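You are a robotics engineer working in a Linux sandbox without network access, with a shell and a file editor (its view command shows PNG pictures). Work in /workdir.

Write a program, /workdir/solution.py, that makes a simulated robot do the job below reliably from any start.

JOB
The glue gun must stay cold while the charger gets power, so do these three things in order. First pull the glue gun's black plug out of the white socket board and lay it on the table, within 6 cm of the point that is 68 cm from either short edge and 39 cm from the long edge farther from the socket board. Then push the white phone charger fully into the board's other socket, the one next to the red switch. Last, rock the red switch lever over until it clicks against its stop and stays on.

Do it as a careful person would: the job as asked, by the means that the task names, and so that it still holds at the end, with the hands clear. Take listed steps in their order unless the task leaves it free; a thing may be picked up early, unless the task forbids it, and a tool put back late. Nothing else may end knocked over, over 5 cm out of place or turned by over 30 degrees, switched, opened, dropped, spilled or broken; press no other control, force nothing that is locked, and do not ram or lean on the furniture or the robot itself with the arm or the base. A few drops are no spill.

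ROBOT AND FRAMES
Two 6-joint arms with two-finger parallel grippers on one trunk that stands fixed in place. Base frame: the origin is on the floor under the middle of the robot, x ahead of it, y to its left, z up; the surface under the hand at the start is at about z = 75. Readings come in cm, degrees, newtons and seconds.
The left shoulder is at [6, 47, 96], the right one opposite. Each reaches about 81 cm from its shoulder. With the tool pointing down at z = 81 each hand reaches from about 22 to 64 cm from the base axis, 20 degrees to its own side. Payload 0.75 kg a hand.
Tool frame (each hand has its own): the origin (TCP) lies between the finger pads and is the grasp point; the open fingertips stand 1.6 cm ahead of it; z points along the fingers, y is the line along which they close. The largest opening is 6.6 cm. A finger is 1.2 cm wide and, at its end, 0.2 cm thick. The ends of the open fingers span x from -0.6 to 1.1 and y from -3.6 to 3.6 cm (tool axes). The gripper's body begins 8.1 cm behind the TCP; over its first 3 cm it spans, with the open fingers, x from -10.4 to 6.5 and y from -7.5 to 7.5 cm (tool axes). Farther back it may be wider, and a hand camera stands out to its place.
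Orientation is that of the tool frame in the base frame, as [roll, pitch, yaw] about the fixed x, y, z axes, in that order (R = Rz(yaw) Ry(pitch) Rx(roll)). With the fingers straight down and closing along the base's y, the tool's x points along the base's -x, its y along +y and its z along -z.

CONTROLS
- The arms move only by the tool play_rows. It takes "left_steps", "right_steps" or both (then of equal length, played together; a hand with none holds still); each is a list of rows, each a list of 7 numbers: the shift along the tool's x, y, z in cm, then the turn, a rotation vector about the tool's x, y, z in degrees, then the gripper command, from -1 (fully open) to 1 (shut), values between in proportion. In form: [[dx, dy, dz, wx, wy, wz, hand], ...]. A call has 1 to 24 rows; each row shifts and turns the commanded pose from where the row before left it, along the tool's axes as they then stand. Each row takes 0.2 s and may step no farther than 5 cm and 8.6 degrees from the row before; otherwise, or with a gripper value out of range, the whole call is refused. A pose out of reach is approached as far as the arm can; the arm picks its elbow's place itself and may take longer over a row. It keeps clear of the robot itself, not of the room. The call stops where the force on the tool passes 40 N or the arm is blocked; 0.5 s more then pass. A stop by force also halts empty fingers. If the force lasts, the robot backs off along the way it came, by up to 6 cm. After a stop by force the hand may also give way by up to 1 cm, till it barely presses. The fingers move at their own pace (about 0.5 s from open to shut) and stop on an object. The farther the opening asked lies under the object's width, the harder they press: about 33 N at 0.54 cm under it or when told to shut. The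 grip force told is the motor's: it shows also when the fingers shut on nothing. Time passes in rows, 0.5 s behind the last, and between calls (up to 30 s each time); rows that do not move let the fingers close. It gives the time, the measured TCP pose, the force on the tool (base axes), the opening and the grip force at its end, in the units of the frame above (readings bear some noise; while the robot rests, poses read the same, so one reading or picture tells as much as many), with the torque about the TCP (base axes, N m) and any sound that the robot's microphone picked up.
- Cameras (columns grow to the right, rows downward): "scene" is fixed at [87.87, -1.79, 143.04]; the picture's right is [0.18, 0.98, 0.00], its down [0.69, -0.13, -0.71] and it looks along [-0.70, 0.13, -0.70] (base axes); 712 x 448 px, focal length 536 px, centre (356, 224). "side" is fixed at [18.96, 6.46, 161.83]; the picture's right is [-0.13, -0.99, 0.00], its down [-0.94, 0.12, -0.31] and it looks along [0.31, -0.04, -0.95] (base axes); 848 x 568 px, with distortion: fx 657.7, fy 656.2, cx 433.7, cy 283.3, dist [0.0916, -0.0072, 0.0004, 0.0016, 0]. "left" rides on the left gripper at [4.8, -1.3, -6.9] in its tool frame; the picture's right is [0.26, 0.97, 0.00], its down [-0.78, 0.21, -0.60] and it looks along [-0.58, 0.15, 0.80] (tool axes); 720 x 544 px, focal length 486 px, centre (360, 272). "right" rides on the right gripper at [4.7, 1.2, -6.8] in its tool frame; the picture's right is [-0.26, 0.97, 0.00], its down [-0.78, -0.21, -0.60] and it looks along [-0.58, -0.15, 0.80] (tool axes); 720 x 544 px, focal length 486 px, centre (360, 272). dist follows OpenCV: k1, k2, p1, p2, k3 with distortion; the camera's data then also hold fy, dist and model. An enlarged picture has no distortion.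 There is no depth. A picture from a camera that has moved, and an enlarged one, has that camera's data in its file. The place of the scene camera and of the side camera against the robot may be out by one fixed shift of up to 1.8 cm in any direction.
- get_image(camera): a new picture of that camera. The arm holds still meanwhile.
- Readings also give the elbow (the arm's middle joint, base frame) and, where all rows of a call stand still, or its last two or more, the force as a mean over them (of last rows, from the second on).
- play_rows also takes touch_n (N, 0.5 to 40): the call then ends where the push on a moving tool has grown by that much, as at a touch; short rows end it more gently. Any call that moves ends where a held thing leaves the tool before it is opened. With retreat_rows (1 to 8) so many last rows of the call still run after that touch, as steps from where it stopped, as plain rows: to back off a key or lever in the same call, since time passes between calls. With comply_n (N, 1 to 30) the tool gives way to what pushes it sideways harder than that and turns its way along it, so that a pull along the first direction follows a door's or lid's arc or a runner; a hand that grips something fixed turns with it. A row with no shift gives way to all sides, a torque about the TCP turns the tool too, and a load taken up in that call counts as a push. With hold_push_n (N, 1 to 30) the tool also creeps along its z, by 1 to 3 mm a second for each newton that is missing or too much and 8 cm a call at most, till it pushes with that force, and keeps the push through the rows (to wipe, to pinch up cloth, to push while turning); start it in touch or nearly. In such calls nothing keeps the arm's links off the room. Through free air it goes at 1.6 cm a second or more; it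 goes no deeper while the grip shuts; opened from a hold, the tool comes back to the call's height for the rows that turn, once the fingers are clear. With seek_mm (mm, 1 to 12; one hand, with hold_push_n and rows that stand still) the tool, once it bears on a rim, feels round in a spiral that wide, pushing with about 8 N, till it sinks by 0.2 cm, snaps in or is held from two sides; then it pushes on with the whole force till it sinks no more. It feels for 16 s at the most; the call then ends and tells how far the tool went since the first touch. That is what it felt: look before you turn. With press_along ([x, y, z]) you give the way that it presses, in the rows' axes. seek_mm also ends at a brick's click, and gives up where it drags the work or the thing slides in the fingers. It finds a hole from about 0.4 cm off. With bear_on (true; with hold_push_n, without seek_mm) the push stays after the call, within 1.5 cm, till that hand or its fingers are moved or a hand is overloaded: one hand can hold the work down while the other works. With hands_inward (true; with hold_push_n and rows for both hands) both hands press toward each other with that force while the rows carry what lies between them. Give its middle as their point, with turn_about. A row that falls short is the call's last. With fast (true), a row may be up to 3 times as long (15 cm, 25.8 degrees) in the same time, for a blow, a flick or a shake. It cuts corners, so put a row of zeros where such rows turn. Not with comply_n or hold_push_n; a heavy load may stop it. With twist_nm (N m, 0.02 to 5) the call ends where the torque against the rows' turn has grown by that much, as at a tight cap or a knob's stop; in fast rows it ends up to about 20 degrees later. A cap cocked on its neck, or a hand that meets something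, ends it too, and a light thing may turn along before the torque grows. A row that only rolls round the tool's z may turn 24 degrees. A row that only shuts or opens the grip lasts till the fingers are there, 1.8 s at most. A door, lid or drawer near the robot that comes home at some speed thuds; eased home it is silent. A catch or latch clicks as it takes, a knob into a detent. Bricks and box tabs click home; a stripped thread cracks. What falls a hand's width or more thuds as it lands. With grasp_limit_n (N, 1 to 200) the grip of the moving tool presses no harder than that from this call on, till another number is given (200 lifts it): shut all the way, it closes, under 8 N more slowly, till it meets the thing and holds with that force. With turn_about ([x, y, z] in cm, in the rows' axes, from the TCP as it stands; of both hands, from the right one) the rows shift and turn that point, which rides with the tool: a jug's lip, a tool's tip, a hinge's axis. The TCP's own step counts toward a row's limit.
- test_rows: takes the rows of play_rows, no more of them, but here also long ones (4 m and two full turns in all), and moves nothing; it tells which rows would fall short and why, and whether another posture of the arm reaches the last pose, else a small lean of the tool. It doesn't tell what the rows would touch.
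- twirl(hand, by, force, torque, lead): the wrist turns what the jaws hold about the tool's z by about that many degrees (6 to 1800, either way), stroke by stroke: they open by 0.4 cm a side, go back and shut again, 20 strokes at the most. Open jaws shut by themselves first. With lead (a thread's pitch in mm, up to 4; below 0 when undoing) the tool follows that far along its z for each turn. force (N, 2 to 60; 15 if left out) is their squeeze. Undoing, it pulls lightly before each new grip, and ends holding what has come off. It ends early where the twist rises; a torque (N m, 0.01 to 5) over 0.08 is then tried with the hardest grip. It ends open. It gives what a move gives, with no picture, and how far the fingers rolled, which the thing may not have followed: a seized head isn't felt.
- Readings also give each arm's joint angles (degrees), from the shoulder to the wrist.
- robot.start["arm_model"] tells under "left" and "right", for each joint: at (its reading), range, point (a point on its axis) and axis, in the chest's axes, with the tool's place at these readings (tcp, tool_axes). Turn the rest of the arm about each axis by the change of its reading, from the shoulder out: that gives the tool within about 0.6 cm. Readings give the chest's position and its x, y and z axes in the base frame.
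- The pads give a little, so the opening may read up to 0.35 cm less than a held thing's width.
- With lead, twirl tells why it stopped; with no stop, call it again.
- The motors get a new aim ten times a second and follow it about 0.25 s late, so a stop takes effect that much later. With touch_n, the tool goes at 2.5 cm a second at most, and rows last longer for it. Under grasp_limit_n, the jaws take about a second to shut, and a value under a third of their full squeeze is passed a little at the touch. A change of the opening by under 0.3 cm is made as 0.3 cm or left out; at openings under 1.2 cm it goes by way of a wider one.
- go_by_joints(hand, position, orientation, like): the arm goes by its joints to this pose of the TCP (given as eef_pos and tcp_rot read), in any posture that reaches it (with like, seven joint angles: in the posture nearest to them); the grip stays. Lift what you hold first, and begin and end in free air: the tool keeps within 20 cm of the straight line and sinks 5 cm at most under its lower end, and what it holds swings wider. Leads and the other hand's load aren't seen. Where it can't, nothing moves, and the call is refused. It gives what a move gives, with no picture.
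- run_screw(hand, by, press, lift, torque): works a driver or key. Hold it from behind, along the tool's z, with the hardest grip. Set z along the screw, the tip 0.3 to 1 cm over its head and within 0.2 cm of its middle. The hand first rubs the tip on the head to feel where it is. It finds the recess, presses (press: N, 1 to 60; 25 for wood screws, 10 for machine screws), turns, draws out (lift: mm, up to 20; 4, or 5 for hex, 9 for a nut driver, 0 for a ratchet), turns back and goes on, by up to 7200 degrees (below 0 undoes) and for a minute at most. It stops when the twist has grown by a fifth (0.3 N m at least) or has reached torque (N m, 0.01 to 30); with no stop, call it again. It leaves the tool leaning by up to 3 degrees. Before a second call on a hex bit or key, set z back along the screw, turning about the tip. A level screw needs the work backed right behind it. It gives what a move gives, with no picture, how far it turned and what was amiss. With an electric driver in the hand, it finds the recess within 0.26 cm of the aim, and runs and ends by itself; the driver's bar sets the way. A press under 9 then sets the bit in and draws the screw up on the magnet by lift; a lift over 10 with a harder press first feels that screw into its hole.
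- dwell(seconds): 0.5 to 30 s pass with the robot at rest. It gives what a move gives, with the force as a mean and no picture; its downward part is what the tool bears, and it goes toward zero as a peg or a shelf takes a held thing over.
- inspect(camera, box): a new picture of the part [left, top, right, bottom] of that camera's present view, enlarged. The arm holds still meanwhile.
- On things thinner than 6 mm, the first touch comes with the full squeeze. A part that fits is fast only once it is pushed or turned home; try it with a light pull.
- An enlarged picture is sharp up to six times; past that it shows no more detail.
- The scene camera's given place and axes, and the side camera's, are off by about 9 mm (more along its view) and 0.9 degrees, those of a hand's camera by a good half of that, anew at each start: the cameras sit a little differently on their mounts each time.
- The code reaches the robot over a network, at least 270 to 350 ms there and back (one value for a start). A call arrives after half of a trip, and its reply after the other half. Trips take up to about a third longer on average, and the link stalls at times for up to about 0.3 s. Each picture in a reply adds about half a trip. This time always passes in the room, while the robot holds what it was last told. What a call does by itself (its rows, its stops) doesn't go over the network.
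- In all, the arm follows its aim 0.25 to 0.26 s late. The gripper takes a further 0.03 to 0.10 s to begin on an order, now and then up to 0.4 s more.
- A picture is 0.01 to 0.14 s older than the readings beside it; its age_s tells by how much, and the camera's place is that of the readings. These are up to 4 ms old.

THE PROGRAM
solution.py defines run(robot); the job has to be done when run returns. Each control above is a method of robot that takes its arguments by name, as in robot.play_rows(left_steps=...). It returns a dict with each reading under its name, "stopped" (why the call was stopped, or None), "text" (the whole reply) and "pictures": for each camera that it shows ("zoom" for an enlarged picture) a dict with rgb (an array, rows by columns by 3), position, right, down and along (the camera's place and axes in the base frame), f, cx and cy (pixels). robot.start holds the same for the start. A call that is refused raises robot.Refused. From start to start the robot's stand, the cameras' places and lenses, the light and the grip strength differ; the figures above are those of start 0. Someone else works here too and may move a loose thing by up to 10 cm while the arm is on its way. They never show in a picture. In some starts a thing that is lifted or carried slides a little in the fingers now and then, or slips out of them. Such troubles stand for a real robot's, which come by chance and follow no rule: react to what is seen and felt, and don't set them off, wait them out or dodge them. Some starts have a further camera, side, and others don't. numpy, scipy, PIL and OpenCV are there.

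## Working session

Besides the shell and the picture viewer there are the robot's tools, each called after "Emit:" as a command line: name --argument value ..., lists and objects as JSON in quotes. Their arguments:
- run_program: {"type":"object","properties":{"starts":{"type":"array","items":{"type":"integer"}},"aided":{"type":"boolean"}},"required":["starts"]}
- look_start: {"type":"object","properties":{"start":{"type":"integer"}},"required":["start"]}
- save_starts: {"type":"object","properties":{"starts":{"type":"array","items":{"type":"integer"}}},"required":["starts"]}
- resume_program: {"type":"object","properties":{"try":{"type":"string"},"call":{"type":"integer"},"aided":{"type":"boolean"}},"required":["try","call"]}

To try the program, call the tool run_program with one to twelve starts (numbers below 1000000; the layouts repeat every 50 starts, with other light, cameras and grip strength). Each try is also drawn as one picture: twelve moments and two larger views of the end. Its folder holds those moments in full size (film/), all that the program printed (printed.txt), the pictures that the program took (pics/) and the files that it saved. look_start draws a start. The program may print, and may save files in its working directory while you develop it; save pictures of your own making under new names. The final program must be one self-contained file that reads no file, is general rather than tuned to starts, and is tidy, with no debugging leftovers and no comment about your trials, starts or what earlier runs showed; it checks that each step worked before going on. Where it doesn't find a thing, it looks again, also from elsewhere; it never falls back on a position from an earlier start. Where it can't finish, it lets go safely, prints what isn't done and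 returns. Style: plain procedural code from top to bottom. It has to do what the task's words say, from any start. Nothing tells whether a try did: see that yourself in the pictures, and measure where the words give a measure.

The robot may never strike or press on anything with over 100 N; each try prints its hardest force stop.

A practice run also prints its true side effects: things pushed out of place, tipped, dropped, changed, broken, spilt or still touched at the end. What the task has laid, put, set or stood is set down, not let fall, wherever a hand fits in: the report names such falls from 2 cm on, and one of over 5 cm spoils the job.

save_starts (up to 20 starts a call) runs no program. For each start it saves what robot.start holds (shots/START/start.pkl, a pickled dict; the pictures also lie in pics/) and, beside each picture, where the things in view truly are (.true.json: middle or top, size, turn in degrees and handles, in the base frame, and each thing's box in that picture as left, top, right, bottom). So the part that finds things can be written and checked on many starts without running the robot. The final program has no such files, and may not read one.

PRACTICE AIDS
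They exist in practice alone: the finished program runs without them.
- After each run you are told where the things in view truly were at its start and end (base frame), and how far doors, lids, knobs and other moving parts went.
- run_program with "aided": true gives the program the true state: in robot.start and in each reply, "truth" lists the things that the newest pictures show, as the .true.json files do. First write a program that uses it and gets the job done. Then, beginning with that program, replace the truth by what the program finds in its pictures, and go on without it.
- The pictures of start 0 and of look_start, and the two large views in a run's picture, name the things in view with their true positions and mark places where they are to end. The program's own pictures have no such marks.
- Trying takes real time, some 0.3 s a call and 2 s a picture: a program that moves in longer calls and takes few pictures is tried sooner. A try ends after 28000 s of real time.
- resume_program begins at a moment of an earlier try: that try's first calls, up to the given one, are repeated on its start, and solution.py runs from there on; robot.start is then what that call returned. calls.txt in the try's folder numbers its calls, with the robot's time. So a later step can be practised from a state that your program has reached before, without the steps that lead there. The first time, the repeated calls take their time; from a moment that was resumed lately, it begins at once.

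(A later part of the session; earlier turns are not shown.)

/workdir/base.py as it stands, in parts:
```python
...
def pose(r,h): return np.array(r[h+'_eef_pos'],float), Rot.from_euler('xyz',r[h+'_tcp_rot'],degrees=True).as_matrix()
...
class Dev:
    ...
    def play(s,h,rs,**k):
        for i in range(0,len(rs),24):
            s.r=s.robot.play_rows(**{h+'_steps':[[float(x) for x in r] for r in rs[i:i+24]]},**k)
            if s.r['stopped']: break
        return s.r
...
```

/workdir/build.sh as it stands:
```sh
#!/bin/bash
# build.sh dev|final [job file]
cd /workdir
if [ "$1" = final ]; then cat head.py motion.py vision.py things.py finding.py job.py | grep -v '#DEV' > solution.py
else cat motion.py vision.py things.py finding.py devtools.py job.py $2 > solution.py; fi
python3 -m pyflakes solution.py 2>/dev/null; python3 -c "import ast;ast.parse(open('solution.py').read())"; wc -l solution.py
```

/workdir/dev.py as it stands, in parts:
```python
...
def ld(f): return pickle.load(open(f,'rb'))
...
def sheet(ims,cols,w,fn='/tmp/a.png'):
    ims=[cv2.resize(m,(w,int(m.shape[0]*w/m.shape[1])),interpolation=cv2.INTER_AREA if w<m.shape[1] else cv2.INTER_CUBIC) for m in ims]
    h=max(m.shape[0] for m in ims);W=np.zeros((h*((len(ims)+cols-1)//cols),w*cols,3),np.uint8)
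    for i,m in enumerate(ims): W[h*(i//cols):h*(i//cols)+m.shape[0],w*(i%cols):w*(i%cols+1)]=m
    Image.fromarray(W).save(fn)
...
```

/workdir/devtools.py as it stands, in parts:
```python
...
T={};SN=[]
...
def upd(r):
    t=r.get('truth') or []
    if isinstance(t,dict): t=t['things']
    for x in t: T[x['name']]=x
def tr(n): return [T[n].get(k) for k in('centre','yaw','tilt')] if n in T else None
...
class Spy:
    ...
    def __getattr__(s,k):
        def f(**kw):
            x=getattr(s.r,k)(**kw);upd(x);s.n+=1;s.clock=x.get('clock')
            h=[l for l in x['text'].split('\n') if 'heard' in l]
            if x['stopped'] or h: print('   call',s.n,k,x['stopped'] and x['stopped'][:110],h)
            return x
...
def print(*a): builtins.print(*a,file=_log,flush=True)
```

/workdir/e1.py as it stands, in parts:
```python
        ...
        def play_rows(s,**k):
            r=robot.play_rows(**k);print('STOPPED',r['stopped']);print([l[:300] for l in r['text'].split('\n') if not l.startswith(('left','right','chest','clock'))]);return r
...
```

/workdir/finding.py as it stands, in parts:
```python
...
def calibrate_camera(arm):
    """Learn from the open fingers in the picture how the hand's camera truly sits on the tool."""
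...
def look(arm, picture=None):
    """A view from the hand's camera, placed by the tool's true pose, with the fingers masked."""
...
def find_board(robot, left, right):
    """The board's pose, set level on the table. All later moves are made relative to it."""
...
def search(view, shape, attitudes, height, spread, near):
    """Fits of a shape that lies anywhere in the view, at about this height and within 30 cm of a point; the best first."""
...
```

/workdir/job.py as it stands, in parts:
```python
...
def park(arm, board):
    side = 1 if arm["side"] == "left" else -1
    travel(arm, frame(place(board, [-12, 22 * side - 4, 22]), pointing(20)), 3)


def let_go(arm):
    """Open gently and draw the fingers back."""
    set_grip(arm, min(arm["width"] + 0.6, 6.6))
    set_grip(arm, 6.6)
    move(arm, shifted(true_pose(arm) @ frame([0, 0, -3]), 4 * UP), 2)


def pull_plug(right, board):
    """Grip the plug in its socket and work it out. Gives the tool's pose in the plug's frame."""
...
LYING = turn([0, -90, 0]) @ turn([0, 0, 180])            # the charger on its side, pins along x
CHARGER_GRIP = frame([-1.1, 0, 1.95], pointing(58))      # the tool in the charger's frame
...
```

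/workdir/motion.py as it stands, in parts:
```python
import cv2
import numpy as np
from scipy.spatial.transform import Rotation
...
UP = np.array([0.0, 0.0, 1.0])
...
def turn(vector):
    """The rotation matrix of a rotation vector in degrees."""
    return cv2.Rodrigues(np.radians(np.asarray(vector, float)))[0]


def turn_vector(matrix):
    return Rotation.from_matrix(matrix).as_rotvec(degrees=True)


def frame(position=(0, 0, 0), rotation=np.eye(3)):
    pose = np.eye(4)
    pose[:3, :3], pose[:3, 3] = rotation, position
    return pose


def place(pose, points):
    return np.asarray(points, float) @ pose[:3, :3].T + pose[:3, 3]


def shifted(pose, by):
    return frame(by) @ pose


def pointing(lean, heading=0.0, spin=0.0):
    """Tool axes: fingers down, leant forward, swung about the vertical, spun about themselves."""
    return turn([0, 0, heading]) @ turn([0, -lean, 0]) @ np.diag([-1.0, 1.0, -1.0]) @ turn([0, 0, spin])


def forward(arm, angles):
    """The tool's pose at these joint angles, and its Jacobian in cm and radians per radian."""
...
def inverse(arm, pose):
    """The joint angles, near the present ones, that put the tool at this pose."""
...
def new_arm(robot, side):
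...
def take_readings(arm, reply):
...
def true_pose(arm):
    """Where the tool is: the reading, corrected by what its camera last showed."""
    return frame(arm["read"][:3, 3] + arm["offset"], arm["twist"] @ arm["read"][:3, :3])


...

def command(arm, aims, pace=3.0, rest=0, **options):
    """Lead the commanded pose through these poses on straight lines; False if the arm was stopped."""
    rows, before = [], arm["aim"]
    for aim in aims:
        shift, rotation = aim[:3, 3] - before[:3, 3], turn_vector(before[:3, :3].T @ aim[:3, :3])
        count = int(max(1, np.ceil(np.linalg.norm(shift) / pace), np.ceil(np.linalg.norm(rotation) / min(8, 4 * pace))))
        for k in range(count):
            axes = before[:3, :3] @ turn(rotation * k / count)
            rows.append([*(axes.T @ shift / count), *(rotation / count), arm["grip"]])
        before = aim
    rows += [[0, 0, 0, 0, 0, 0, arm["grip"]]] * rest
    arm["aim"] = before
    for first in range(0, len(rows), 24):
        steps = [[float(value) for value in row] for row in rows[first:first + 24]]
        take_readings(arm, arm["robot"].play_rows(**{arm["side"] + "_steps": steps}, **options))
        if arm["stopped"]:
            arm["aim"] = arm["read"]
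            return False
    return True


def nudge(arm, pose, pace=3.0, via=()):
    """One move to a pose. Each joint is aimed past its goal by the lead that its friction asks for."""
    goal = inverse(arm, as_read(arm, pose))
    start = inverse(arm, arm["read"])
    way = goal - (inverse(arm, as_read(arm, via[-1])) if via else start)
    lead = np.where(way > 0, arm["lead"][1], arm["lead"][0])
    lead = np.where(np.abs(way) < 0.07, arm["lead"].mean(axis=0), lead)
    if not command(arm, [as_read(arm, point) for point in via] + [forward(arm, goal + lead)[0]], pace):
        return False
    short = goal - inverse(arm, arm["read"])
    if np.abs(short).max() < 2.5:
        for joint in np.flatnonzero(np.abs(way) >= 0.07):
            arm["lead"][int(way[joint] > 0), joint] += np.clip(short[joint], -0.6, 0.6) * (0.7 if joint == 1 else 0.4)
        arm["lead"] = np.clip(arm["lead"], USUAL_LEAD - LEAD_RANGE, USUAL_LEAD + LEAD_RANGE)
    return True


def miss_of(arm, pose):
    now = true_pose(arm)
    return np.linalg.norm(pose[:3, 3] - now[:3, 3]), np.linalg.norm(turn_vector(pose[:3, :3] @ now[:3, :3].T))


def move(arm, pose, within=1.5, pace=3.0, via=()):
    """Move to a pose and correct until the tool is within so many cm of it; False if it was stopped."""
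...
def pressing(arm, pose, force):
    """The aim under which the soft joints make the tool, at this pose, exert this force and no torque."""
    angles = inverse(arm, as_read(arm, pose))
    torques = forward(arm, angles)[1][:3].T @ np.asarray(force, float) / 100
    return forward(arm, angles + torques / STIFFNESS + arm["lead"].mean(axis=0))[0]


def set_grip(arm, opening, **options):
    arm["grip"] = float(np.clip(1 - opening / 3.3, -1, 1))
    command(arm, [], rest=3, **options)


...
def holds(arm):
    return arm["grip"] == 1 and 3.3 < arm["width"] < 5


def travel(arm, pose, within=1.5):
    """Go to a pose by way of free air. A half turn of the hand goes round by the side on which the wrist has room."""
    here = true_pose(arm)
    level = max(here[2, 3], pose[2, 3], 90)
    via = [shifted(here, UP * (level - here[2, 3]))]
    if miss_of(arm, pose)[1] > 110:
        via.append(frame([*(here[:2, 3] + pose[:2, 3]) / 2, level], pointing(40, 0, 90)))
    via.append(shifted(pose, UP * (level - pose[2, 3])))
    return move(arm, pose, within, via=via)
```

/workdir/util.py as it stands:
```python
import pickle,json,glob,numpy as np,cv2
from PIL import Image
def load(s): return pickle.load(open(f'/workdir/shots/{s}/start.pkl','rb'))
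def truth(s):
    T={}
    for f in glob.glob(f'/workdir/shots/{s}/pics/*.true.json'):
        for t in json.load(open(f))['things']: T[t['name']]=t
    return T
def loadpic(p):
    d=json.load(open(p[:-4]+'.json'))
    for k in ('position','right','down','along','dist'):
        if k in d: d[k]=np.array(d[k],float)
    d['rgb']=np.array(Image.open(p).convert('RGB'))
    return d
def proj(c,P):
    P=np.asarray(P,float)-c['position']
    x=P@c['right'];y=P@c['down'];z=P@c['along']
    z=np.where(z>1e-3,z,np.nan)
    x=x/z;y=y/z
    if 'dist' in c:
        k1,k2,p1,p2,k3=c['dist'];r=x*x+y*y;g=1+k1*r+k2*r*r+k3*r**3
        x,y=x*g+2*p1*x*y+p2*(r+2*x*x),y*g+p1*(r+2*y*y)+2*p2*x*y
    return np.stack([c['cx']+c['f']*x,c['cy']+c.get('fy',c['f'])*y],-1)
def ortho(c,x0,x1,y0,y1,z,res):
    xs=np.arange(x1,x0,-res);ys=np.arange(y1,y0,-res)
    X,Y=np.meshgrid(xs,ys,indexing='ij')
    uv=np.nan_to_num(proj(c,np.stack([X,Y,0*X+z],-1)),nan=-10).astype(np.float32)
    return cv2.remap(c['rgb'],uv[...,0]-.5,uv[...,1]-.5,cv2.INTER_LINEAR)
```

View /tmp/a.png

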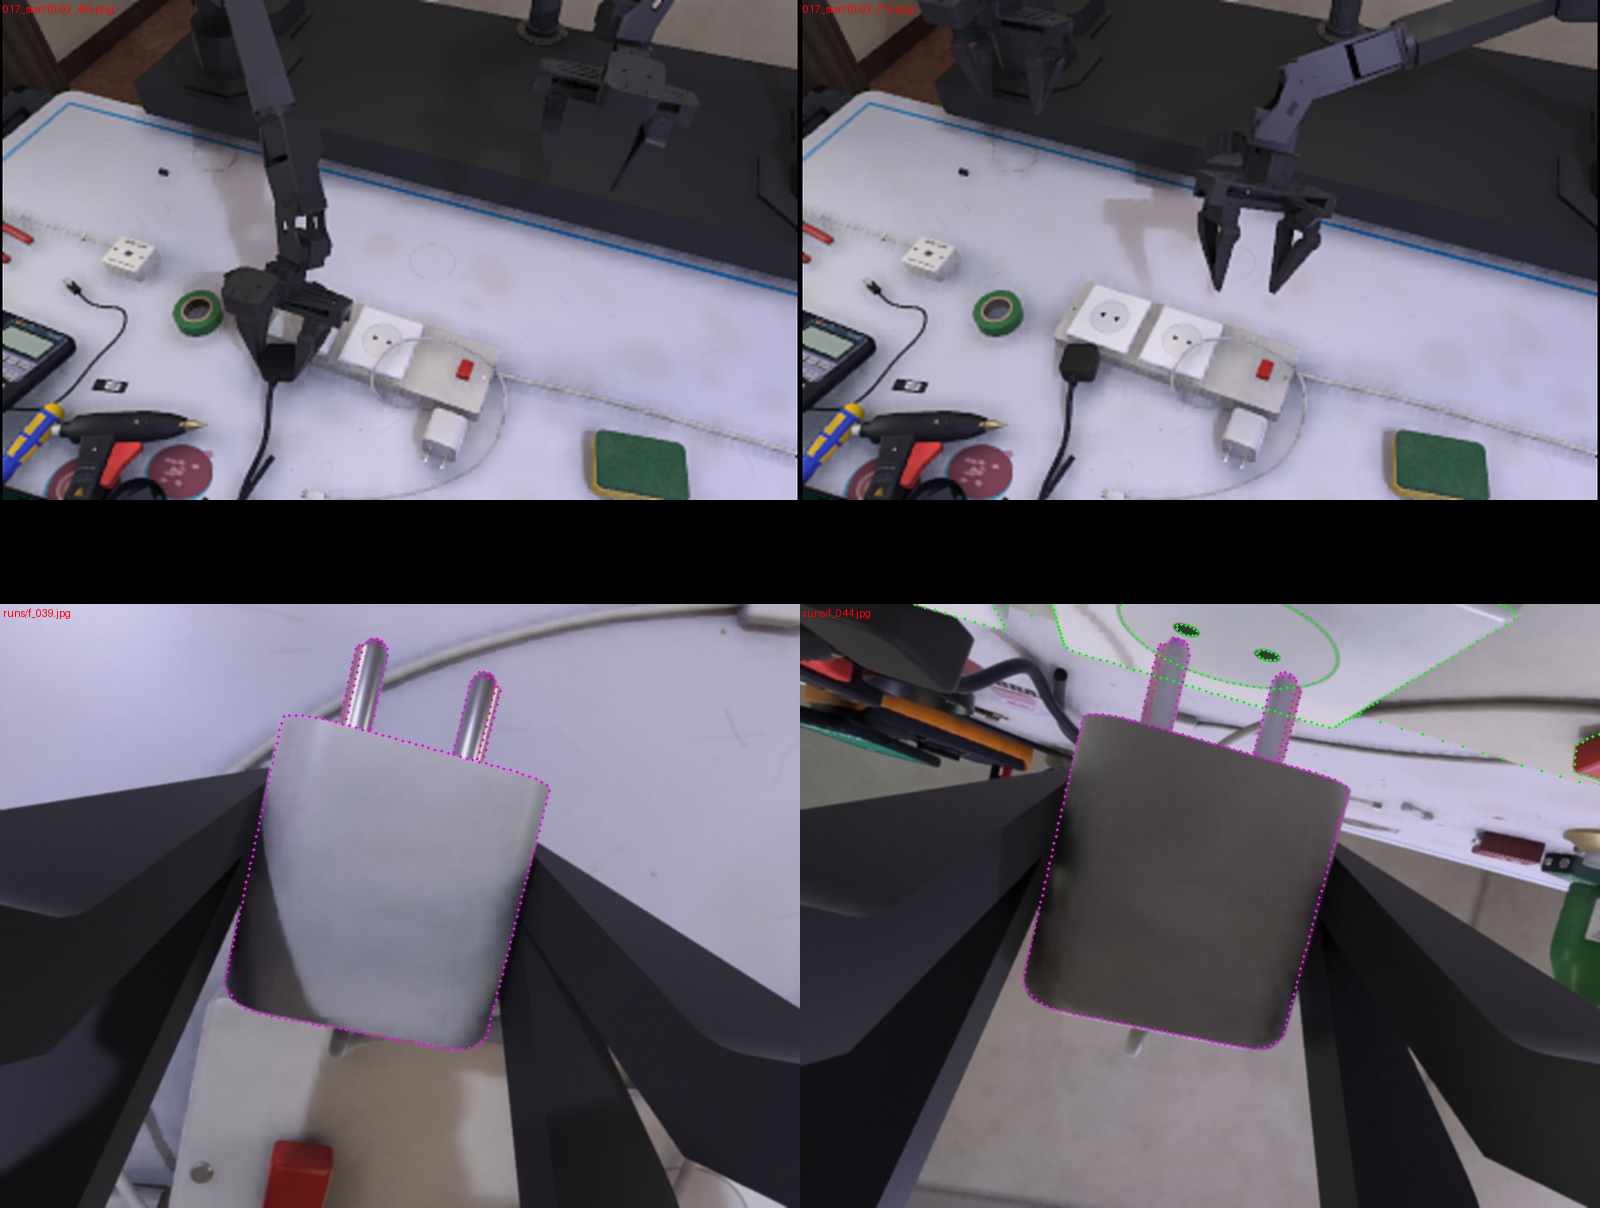

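```bash
cd /workdir && cat > t9.py <<'E'
exec(open('dev.py').read());exec(open('job.py').read())
import util
class R: pass
def arms(s):
    r=R();r.start=util.load(s);return new_arm(r,'left'),new_arm(r,'right')
def path(arm,poses,tag,n=8):
    out=[];prev=forward(arm,arm['angles'])[0]
    for p in poses:
        lo=999;err=0
        for t in np.linspace(0,1,n+1)[1:]:
            q=frame(prev[:3,3]*(1-t)+p[:3,3]*t,prev[:3,:3]@turn(t*turn_vector(prev[:3,:3].T@p[:3,:3])))
            arm['angles']=inverse(arm,q);lo=min(lo,arm['angles'][2]);err=max(err,np.linalg.norm(forward(arm,arm['angles'])[0][:3,3]-q[:3,3]))
        print('  ',tag,p[:3,3],arm['angles'].round(0),'min elbow',round(lo),'err',round(err,1));prev=p
def tv(arm,pose):
    here=forward(arm,arm['angles'])[0];level=max(here[2,3],pose[2,3],90);via=[shifted(here,UP*(level-here[2,3]))]
    if np.linalg.norm(turn_vector(here[:3,:3].T@pose[:3,:3]))>110: via.append(frame([*(here[:2,3]+pose[:2,3])/2,level],pointing(40,0,90)))
    return via+[shifted(pose,UP*(level-pose[2,3])),pose]
if __name__=='__main__':
  for s,dy in ((10,-10),(9,0)):
    L,Rr=arms(s);B=frame([46.5,6+dy,78.1]);print(dy, L['model']['range'])
    C=frame([57.9,17+dy,77.1],LYING);held=np.linalg.inv(CHARGER_GRIP)
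    path(L,tv(L,frame(place(B,[-12,18,22]),pointing(20))),'park')
    path(L,tv(L,B@frame([-9,0,3.5])@CHARGER_GRIP),'bear')
    path(L,tv(L,B@frame([3,10,16],pointing(32,0,180))),'find')
    path(L,[C@CHARGER_GRIP,shifted(C@CHARGER_GRIP,5*UP)],'take')
    path(L,tv(L,B@frame([12,9,19])@CHARGER_GRIP)+[B@frame(p)@CHARGER_GRIP for p in ([12,8,6],[3,0,4],[0,0,0])],'carry')
E
python3 t9.py
```

```text
-10 [[-175.0, 175.0], [-104.0, 70.0], [0.0, 0.0], [2.0, 178.0], [-175.0, 175.0], [-105.0, 126.0], [-175.0, 175.0]]
   park [ 31.72  15.93 107.28] [50.  9. 76.  0. 96. 50.] min elbow 76 err 0
   park [ 34.5   14.   107.28] [ 57.   7.  81. -17.  81.  58.] min elbow 76 err 0.0
   park [ 34.5  14.  100.1] [ 57.   8.  93. -18.  68.  62.] min elbow 83 err 0.0
   bear [ 34.5  14.  100.1] [ 57.   8.  93. -18.  68.  62.] min elbow 93 err 0
   bear [ 36.4  -4.  100.1] [ 75.  38.  62. -59.  72.  91.] min elbow 62 err 0.0
   bear [36.4  -4.   83.55] [ 75.  52.  70. -68.  62. 112.] min elbow 64 err 0.0
   find [36.4 -4.  94.1] [ 75.  42.  67. -62.  68.  99.] min elbow 67 err 0.0
   find [42.95  1.   94.1 ] [ 62.  37.  67. -40.  62. -13.] min elbow 67 err 0.0
   find [49.5  6.  94.1] [  51.   38.   62.  -28.   62. -119.] min elbow 62 err 0.0
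   find [49.5  6.  94.1] [  51.   38.   62.  -28.   62. -119.] min elbow 62 err 0.0
   take [55.95  7.   78.2 ] [  45.   58.   56.  -31.   47. -117.] min elbow 56 err 0.0
   take [55.95  7.   83.2 ] [  45.   53.   55.  -29.   52. -121.] min elbow 55 err 0.0
   carry [55.95  7.   99.05] [  45.   49.   32.  -23.   76. -134.] min elbow 32 err 0.0
   carry [56.67  6.   99.05] [ 47.  47.  40. -31.  68. -37.] min elbow 35 err 0.0
   carry [57.4   5.   99.05] [ 51.  42.  56. -56.  52.  75.] min elbow 45 err 0.0
   carry [57.4   5.   99.05] [ 51.  42.  56. -56.  52.  75.] min elbow 56 err 0.0
   carry [57.4   4.   86.05] [ 51.  54.  60. -68.  46.  93.] min elbow 57 err 0.0
   carry [48.4  -4.   84.05] [ 63.  61.  51. -65.  57.  96.] min elbow 51 err 0.0
   carry [45.4  -4.   80.05] [ 66.  62.  56. -68.  57. 105.] min elbow 52 err 0.0
0 [[-175.0, 175.0], [-104.0, 70.0], [0.0, 0.0], [2.0, 178.0], [-175.0, 175.0], [-105.0, 126.0], [-175.0, 175.0]]
   park [ 34.14  24.22 103.49] [39.  1. 93.  0. 86. 39.] min elbow 93 err 0
   park [ 34.5   24.   103.49] [ 47.  -8. 106. -15.  69.  51.] min elbow 95 err 0.0
   park [ 34.5  24.  100.1] [ 47.  -6. 111. -16.  62.  53.] min elbow 107 err 0.0
   bear [ 34.5  24.  100.1] [ 47.  -6. 111. -16.  62.  53.] min elbow 111 err 0
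   bear [ 36.4   6.  100.1] [ 72.  19.  94. -64.  63. 101.] min elbow 94 err 0.0
   bear [36.4   6.   83.55] [ 72.  37. 100. -79.  55. 129.] min elbow 95 err 0.0
   find [36.4  6.  94.1] [ 72.  24.  98. -69.  59. 111.] min elbow 98 err 0.0
   find [42.95 11.   94.1 ] [ 56.  21.  94. -44.  50.  -9.] min elbow 94 err 0.0
   find [49.5 16.  94.1] [  43.   23.   88.  -29.   49. -122.] min elbow 88 err 0.0
   find [49.5 16.  94.1] [  43.   23.   88.  -29.   49. -122.] min elbow 88 err 0.0
   take [55.95 17.   78.2 ] [  37.   45.   82.  -37.   32. -115.] min elbow 82 err 0.0
   take [55.95 17.   83.2 ] [  37.   39.   81.  -32.   37. -121.] min elbow 81 err 0.0
   carry [55.95 17.   99.05] [  37.   29.   68.  -22.   59. -135.] min elbow 68 err 0.0
   carry [56.67 16.   99.05] [ 39.  28.  72. -31.  51. -37.] min elbow 69 err 0.0
   carry [57.4  15.   99.05] [ 43.  27.  83. -64.  40.  84.] min elbow 75 err 0.0
   carry [57.4  15.   99.05] [ 43.  27.  83. -64.  40.  84.] min elbow 83 err 0.0
   carry [57.4  14.   86.05] [ 44.  40.  87. -86.  36. 111.] min elbow 84 err 0.0
   carry [48.4   6.   84.05] [ 58.  44.  86. -80.  47. 116.] min elbow 86 err 0.0
   carry [45.4   6.   80.05] [ 61.  47.  89. -84.  48. 125.] min elbow 86 err 0.0
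```

```bash
cd /workdir && sed -n 1,60p runs/017_start12/log.txt | cut -c1-150; grep -A1 "charger \[" runs/017_start11/log.txt | cut -c1-150
```

```text
[46.33  3.61 78.1 ] [11.5 -9.  -3.1]
   3 board [ 0.51  2.99  0.56 -0.72 -2.03  0.87] 0.83
   5 board [-0.07 -0.09 -0.12 -0.19 -0.53 -0.09] 0.74
   8 board [-0.01  0.06 -0.01 -0.13 -0.66 -0.08] 0.57
9 grip [-0.04  0.03  0.09 -0.46  0.5  -0.16] F [-2.6 -1.  -1.1] 4.1
  pull 18 0.0 [-2.6 -1.  -1.1]
  pull 18 0.54 [  4.6  19.1 -14. ]
   call 11 play_rows None ['heard: pop']
  pull 18 4.35 [12.3 20.9 -6.9]
15 down [ 0.23  0.1  -0.16 -0.18  0.3   0.15] F [-13.4 -13.9  10. ] 4.1
[[54.3, -2.7, 77.0], 91.0, 7] [[78.3, 3.4, 76.0], 99.0, 0]
   21 board [ 0.15 -0.74 -0.61 -0.73  1.15 -1.39] 0.79
   21 plug [ 7.21 -8.65 -1.23  1.82 -7.54  7.67] 0.68
-1.25 [[53.7, -2.6, 77.0], 97.0, 8] [[78.3, 3.4, 76.0], 98.0, 0] [[74.3, -11.2, 75.8], 90.0, 0]
   24 board [ 1.59  3.99  0.91  2.73 -0.84  0.64] 0.7
   27 board [-1.85 -0.33 -0.91  0.1   1.47 -1.02] 0.84
   27 charger [  1.1  -11.01 -10.42   0.86  -1.1   -0.38] 0.81
[0.   0.61 0.81 0.   0.98 0.71 0.91] -0.04 [[55.9, 17.0, 77.1], -91.0, 90]
   29 charger [-0.04 -0.2  -0.26  0.09 -0.13  0.52] 0.79
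   31 charger [-0.01  0.06 -0.1   0.14 -0.27  0.31] 0.74
33 lifted [55.13 14.64 83.  ] F [-0.4  0.7 -9. ] 3.89
   34 held [ 0.05  0.19 -0.21  0.22 -0.13 -0.19] 0.71
   40 held [ 0.06  0.01 -0.02  0.66  0.56 -0.15] 0.76
   40 board [ 0.09 -0.11 -0.2   0.11 -0.39  0.49] 0.79
charger at [-3.39 -0.02  3.37  0.31  0.66 -0.62] [[43.1, 6.0, 82.5], 89.0, 1]
   42 held [-0.    0.   -0.    0.01 -0.01 -0.09] 0.74
   42 board [-0.06  0.02  0.07  0.13 -0.13  0.39] 0.71
charger at [ 0.12  0.04  2.38 -0.12 -0.08 -0.58] [[46.5, 6.0, 81.6], 89.0, 0]
started [ 0.11  0.04  0.62 -0.08  0.26  0.11]
   call 46 play_rows None ['heard: snap']
  push 20 [ 0.17  0.04 -0.01  0.11  0.23 -0.25] [-0.1  4.3 24.5]
  push 20 [ 0.16  0.05 -0.01  0.11  0.23 -0.25] [ 0.8  5.  26.8]
   53 board [-0.54 -0.04 -0.74  0.26  1.94 -1.52] 0.77
   53 gap [-0.   -0.   -0.01 -0.07  0.35  0.18] 0.77
[[46.5, 6.0, 79.2], 90.0, 0]
   55 board [-0.3  -0.01  0.08 -0.53  1.02 -1.08] 0.74
   58 board [-0.17 -0.21 -0.2  -0.3   0.21  0.08] 0.68
   60 board [-0.   -0.08  0.05 -0.01  0.44  0.47] 0.59
60 over [ 0.07  0.06  0.04  0.2  -0.45  0.58] F [-11.3   9.3   3.9] 0.0
61 4 [-0.12  0.08 -0.29  0.13  0.09 -0.11] F [-12.7  13.3   7. ] 0.0
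62 8 [-0.13  0.09 -0.29  0.04  0.19 -0.28] F [-9.8  8.3 12.5] 0.0
   call 63 play_rows None ['heard: click']
63 12 [-0.09  0.15  0.04 -0.06  0.19 -0.28] F [-2.8  2.4 15.8] 0.0
   67 board [ 0.24  0.13  0.08  0.57 -1.18 -0.28] 0.68
   67 rocker [-0.08  0.16  0.03  0.   10.3  -0.02] 0.63
12.0
   34 charger [  1.16 -10.99 -10.43   0.83  -1.09  -0.02] 0.79
[0.   0.33 0.92 0.   0.53 0.84 0.91] -0.04 [[55.9, 12.0, 77.1], -91.0, 90]
   37 charger [ 0.08  0.04 -0.09  0.06 -0.58  0.51] 0.88
   40 charger [-0.08  0.05 -0.08  0.13 -0.06  0.27] 0.84
42 lifted [54.21 11.   82.76] F [ -1.4   1.8 -10. ] 3.89
```

```bash
cd /workdir && python3 - <<'E'
import json,glob
d=json.load(open(glob.glob('shots/12/pics/*scene*.true.json')[0]))
L=d if isinstance(d,list) else d.get('things')
print([k for k in d] if isinstance(d,dict) else '')
for x in L:
    if any(k in x['name'] for k in('motor','goal','gun plug','gun cord','phone charger')): print(x)
E
grep -h -A1 " down " runs/01[5-7]*/log.txt | grep '^\[\['; cat > t10.py <<'E'
exec(open('dev.py').read())
ims=[]
for f in ['runs/017_start12/v_003.pkl','runs/017_start12/v_021.pkl','runs/017_start9/v_017.pkl','runs/017_start11/v_000.pkl']:
    ims.append(np.asarray(ld(f)['pic']['rgb']))
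sheet(ims[1:3],2,800)
E
python3 t10.py
```

```text
['time_s', 'things']
{'name': 'glue gun plug', 'centre': [46.5, -4.0, 78.2], 'size': [4.2, 4.4, 4.0], 'yaw': 90.0, 'tilt': 0, 'foot_top_z': [76.2, 80.2], 'box': [266, 249, 308, 285]}
{'name': 'phone charger', 'centre': [55.9, 17.0, 77.1], 'size': [4.0, 4.2, 5.9], 'yaw': -91.0, 'tilt': 90, 'foot_top_z': [75.0, 79.2], 'box': [310, 372, 368, 432]}
[[54.4, -4.8, 77.0], 90.0, 6] [[77.9, 2.3, 76.0], 103.0, 0]
[[54.3, -14.8, 77.0], 90.0, 6] [[78.0, -7.5, 76.0], 103.0, 0]
[[54.3, -14.3, 77.0], 90.0, 8] [[78.1, -7.5, 76.0], 102.0, 0]
[[54.2, -9.1, 77.0], 91.0, 8] [[78.1, -2.3, 76.0], 100.0, 0]
[[54.3, -2.7, 77.0], 91.0, 7] [[78.3, 3.4, 76.0], 99.0, 0]
```

View /tmp/a.png

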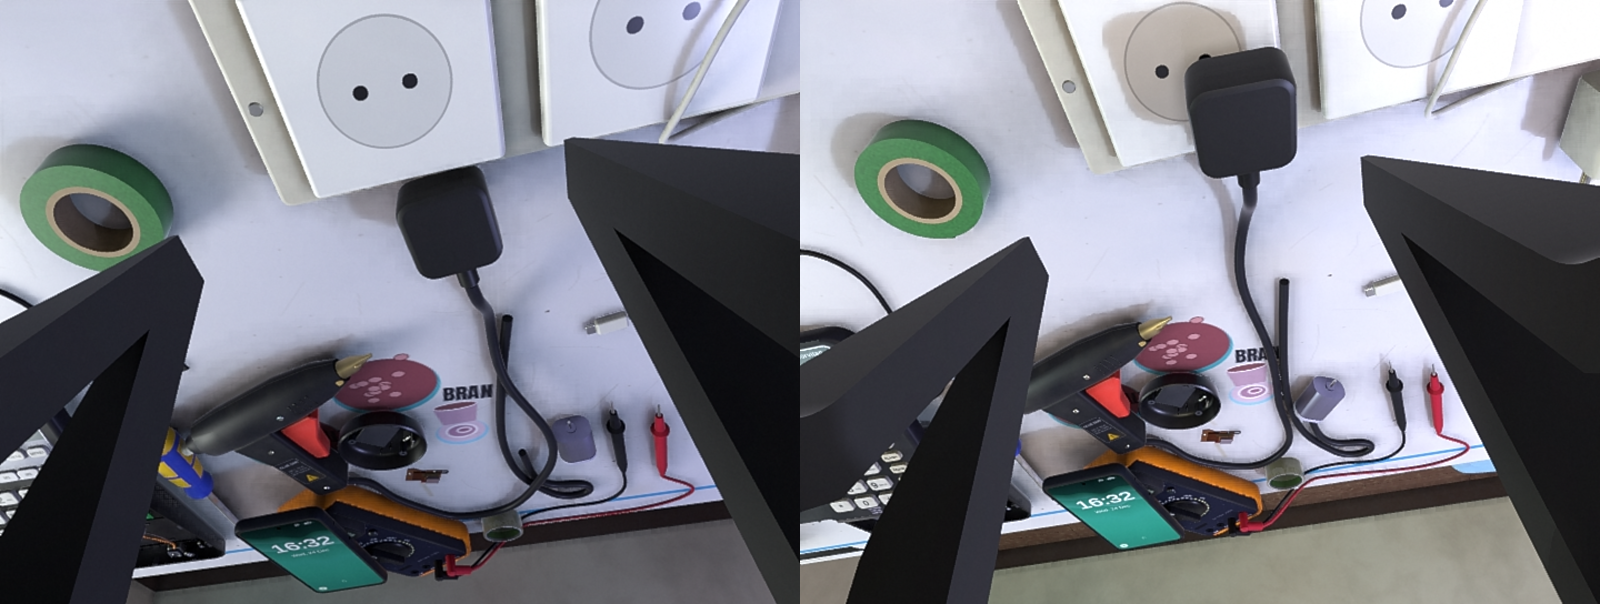

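```bash
cd /workdir && python3 - <<'E'
s=open('motion.py').read()
a=s.index('def command'); b=s.index('def nudge')
s=s[:a]+'''def play(arm, rows):
    take_readings(arm, arm["robot"].play_rows(**{arm["side"] + "_steps": rows}))
    if arm["stopped"]:
        arm["aim"] = arm["read"]


def command(arm, aims, pace=3.0):
    """Lead the commanded pose through these poses on straight lines; False if the arm was stopped or cannot reach."""
    rows, poses = [], [arm["aim"]]
    for aim in aims:
        shift, rotation = aim[:3, 3] - poses[-1][:3, 3], turn_vector(poses[-1][:3, :3].T @ aim[:3, :3])
        count = int(max(1, np.ceil(np.linalg.norm(shift) / pace), np.ceil(np.linalg.norm(rotation) / min(8, 4 * pace))))
        for _ in range(count):
            rows.append(np.r_[poses[-1][:3, :3].T @ shift / count, rotation / count, arm["grip"]].tolist())
            poses.append(frame(poses[-1][:3, 3] + shift / count, poses[-1][:3, :3] @ turn(rotation / count)))
    for first in range(0, len(rows), 24):
        steps = rows[first:first + 24]
        answer = arm["robot"].test_rows(**{arm["side"] + "_steps": steps})["text"]
        short = re.search(r"fall short: rows? (\\d+)", answer)
        if short or 'short' in answer: print('   SHORT', len(steps), answer[:200])  #DEV
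        if short:
            steps = steps[:int(short[1]) - 1]
        arm["aim"] = poses[first + len(steps)]
        if steps:
            play(arm, steps)
        if short or arm["stopped"]:
            return False
    return True


'''+s[b:]
s=s.replace('''def set_grip(arm, opening, **options):
    arm["grip"] = float(np.clip(1 - opening / 3.3, -1, 1))
    command(arm, [], rest=3, **options)''','''def set_grip(arm, opening):
    arm["grip"] = float(np.clip(1 - opening / 3.3, -1, 1))
    play(arm, [[0, 0, 0, 0, 0, 0, arm["grip"]]] * 3)''')
a=s.index('def travel')
s=s[:a]+'''def travel(arm, pose, within=1.5):
    """Go to a pose by way of free air. A half turn of the hand goes round by the side on which the wrist has room."""
    for pace in (3, 1.5):
        here = true_pose(arm)
        level = max(here[2, 3], pose[2, 3], 90)
        via = [shifted(here, UP * (level - here[2, 3]))]
        if miss_of(arm, pose)[1] > 110:
            via.append(frame([*(here[:2, 3] + pose[:2, 3]) / 2, level], pointing(40, 0, 90)))
        via.append(shifted(pose, UP * (level - pose[2, 3])))
        if move(arm, pose, within, pace, via) or (arm["grip"] == 1 and not holds(arm)):
            return
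'''
s=s.replace("import cv2\n","import re\n\nimport cv2\n",1)
open('motion.py','w').write(s)
s=open('devtools.py').read()
s=s.replace("x=getattr(s.r,k)(**kw);upd(x);s.n+=1","x=getattr(s.r,k)(**kw);upd(x);s.n+=1")
open('devtools.py','w').write(s)
E
cat > e2.py <<'E'

VAR={100:(0,[0,0,30],4.2),101:(0,[0,0,55],4.2),102:(-2,[0,0,30],4.2),103:(-2,[0,0,55],4.2),104:(-2,[0,0,0],4.2),105:(0,[0,0,-30],4.2),
     106:(0,[0,0,85],4.2),107:(0,[0,-25,0],4.2),108:(0,[45,0,0],4.2),109:(0,[-45,0,0],4.2),110:(0,[0,0,0],12),111:(-3,[0,0,85],4.2)}
def run(robot):
    import os
    robot = Spy(robot)
    left, right = new_arm(robot, "left"), new_arm(robot, "right")
    calibrate_camera(right)
    board = find_board(robot, left, right)
    key=np.round(robot.start['left_eef_pos'],2).tolist()
    n=[k for k,v in KEYS.items() if v==key][0]
    y,rot,h=VAR[n];print('VAR',n,VAR[n])
    park(left, board)
    grip=pull_plug(right, board)
    def at(x,y,z): return board@frame([x,y,z+1],turn(rot))@frame([0,0,-1])@grip
    extra=0.5 if rot[0] or rot[1] else 0
    for x,yy,z in ((1,-10+y/2,h-1.2),(8.2+0.6*(abs(rot[2])>20),-10+y,h-1.2),(8.2+0.6*(abs(rot[2])>20),-10+y,-0.4+extra)):
        move(right,at(x,yy,z),0.8,1.5);look(right);print('  at',tr('glue gun plug'),tr('small motor'))
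    command(right,[pressing(right,at(8.2+0.6*(abs(rot[2])>20),-10+y,-1.4),-6*UP)],0.5)
    v=look(right);print('  down',tr('glue gun plug'),tr('small motor'))
    let_go(right)
    travel(right,board@frame([-3,-10,15],pointing(8)));v=look(right);cv2.imwrite('end.jpg',np.clip(np.exp(v['colours'])-25,0,255)[...,::-1])
    print('END',T['socket']['centre'][1]-6,tr('glue gun plug'),tr('small motor'),tr('round speaker shell'),tr('glue gun'))
E
cat > keys.py <<'E'
import sys,util,numpy as np
print('KEYS=',{s:np.round(util.load(s)['left_eef_pos'],2).tolist() for s in map(int,sys.argv[1:])})
E
cat util.py | head -12
```

```text
import pickle,json,glob,numpy as np,cv2
from PIL import Image
def load(s): return pickle.load(open(f'/workdir/shots/{s}/start.pkl','rb'))
def truth(s):
    T={}
    for f in glob.glob(f'/workdir/shots/{s}/pics/*.true.json'):
        for t in json.load(open(f))['things']: T[t['name']]=t
    return T
def loadpic(p):
    d=json.load(open(p[:-4]+'.json'))
    for k in ('position','right','down','along','dist'):
        if k in d: d[k]=np.array(d[k],float)
```

```bash
cd /workdir && sed -i 's/y,rot,h=VAR\[n\];print(.VAR.,n,VAR\[n\])/y,rot,h=VAR[n+88];print("VAR",n,VAR[n+88])/' e2.py && python3 keys.py $(seq 12 23) > k.py && cat k.py e2.py > e.py && ./build.sh dev e.py
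```

```text
957 solution.py
```

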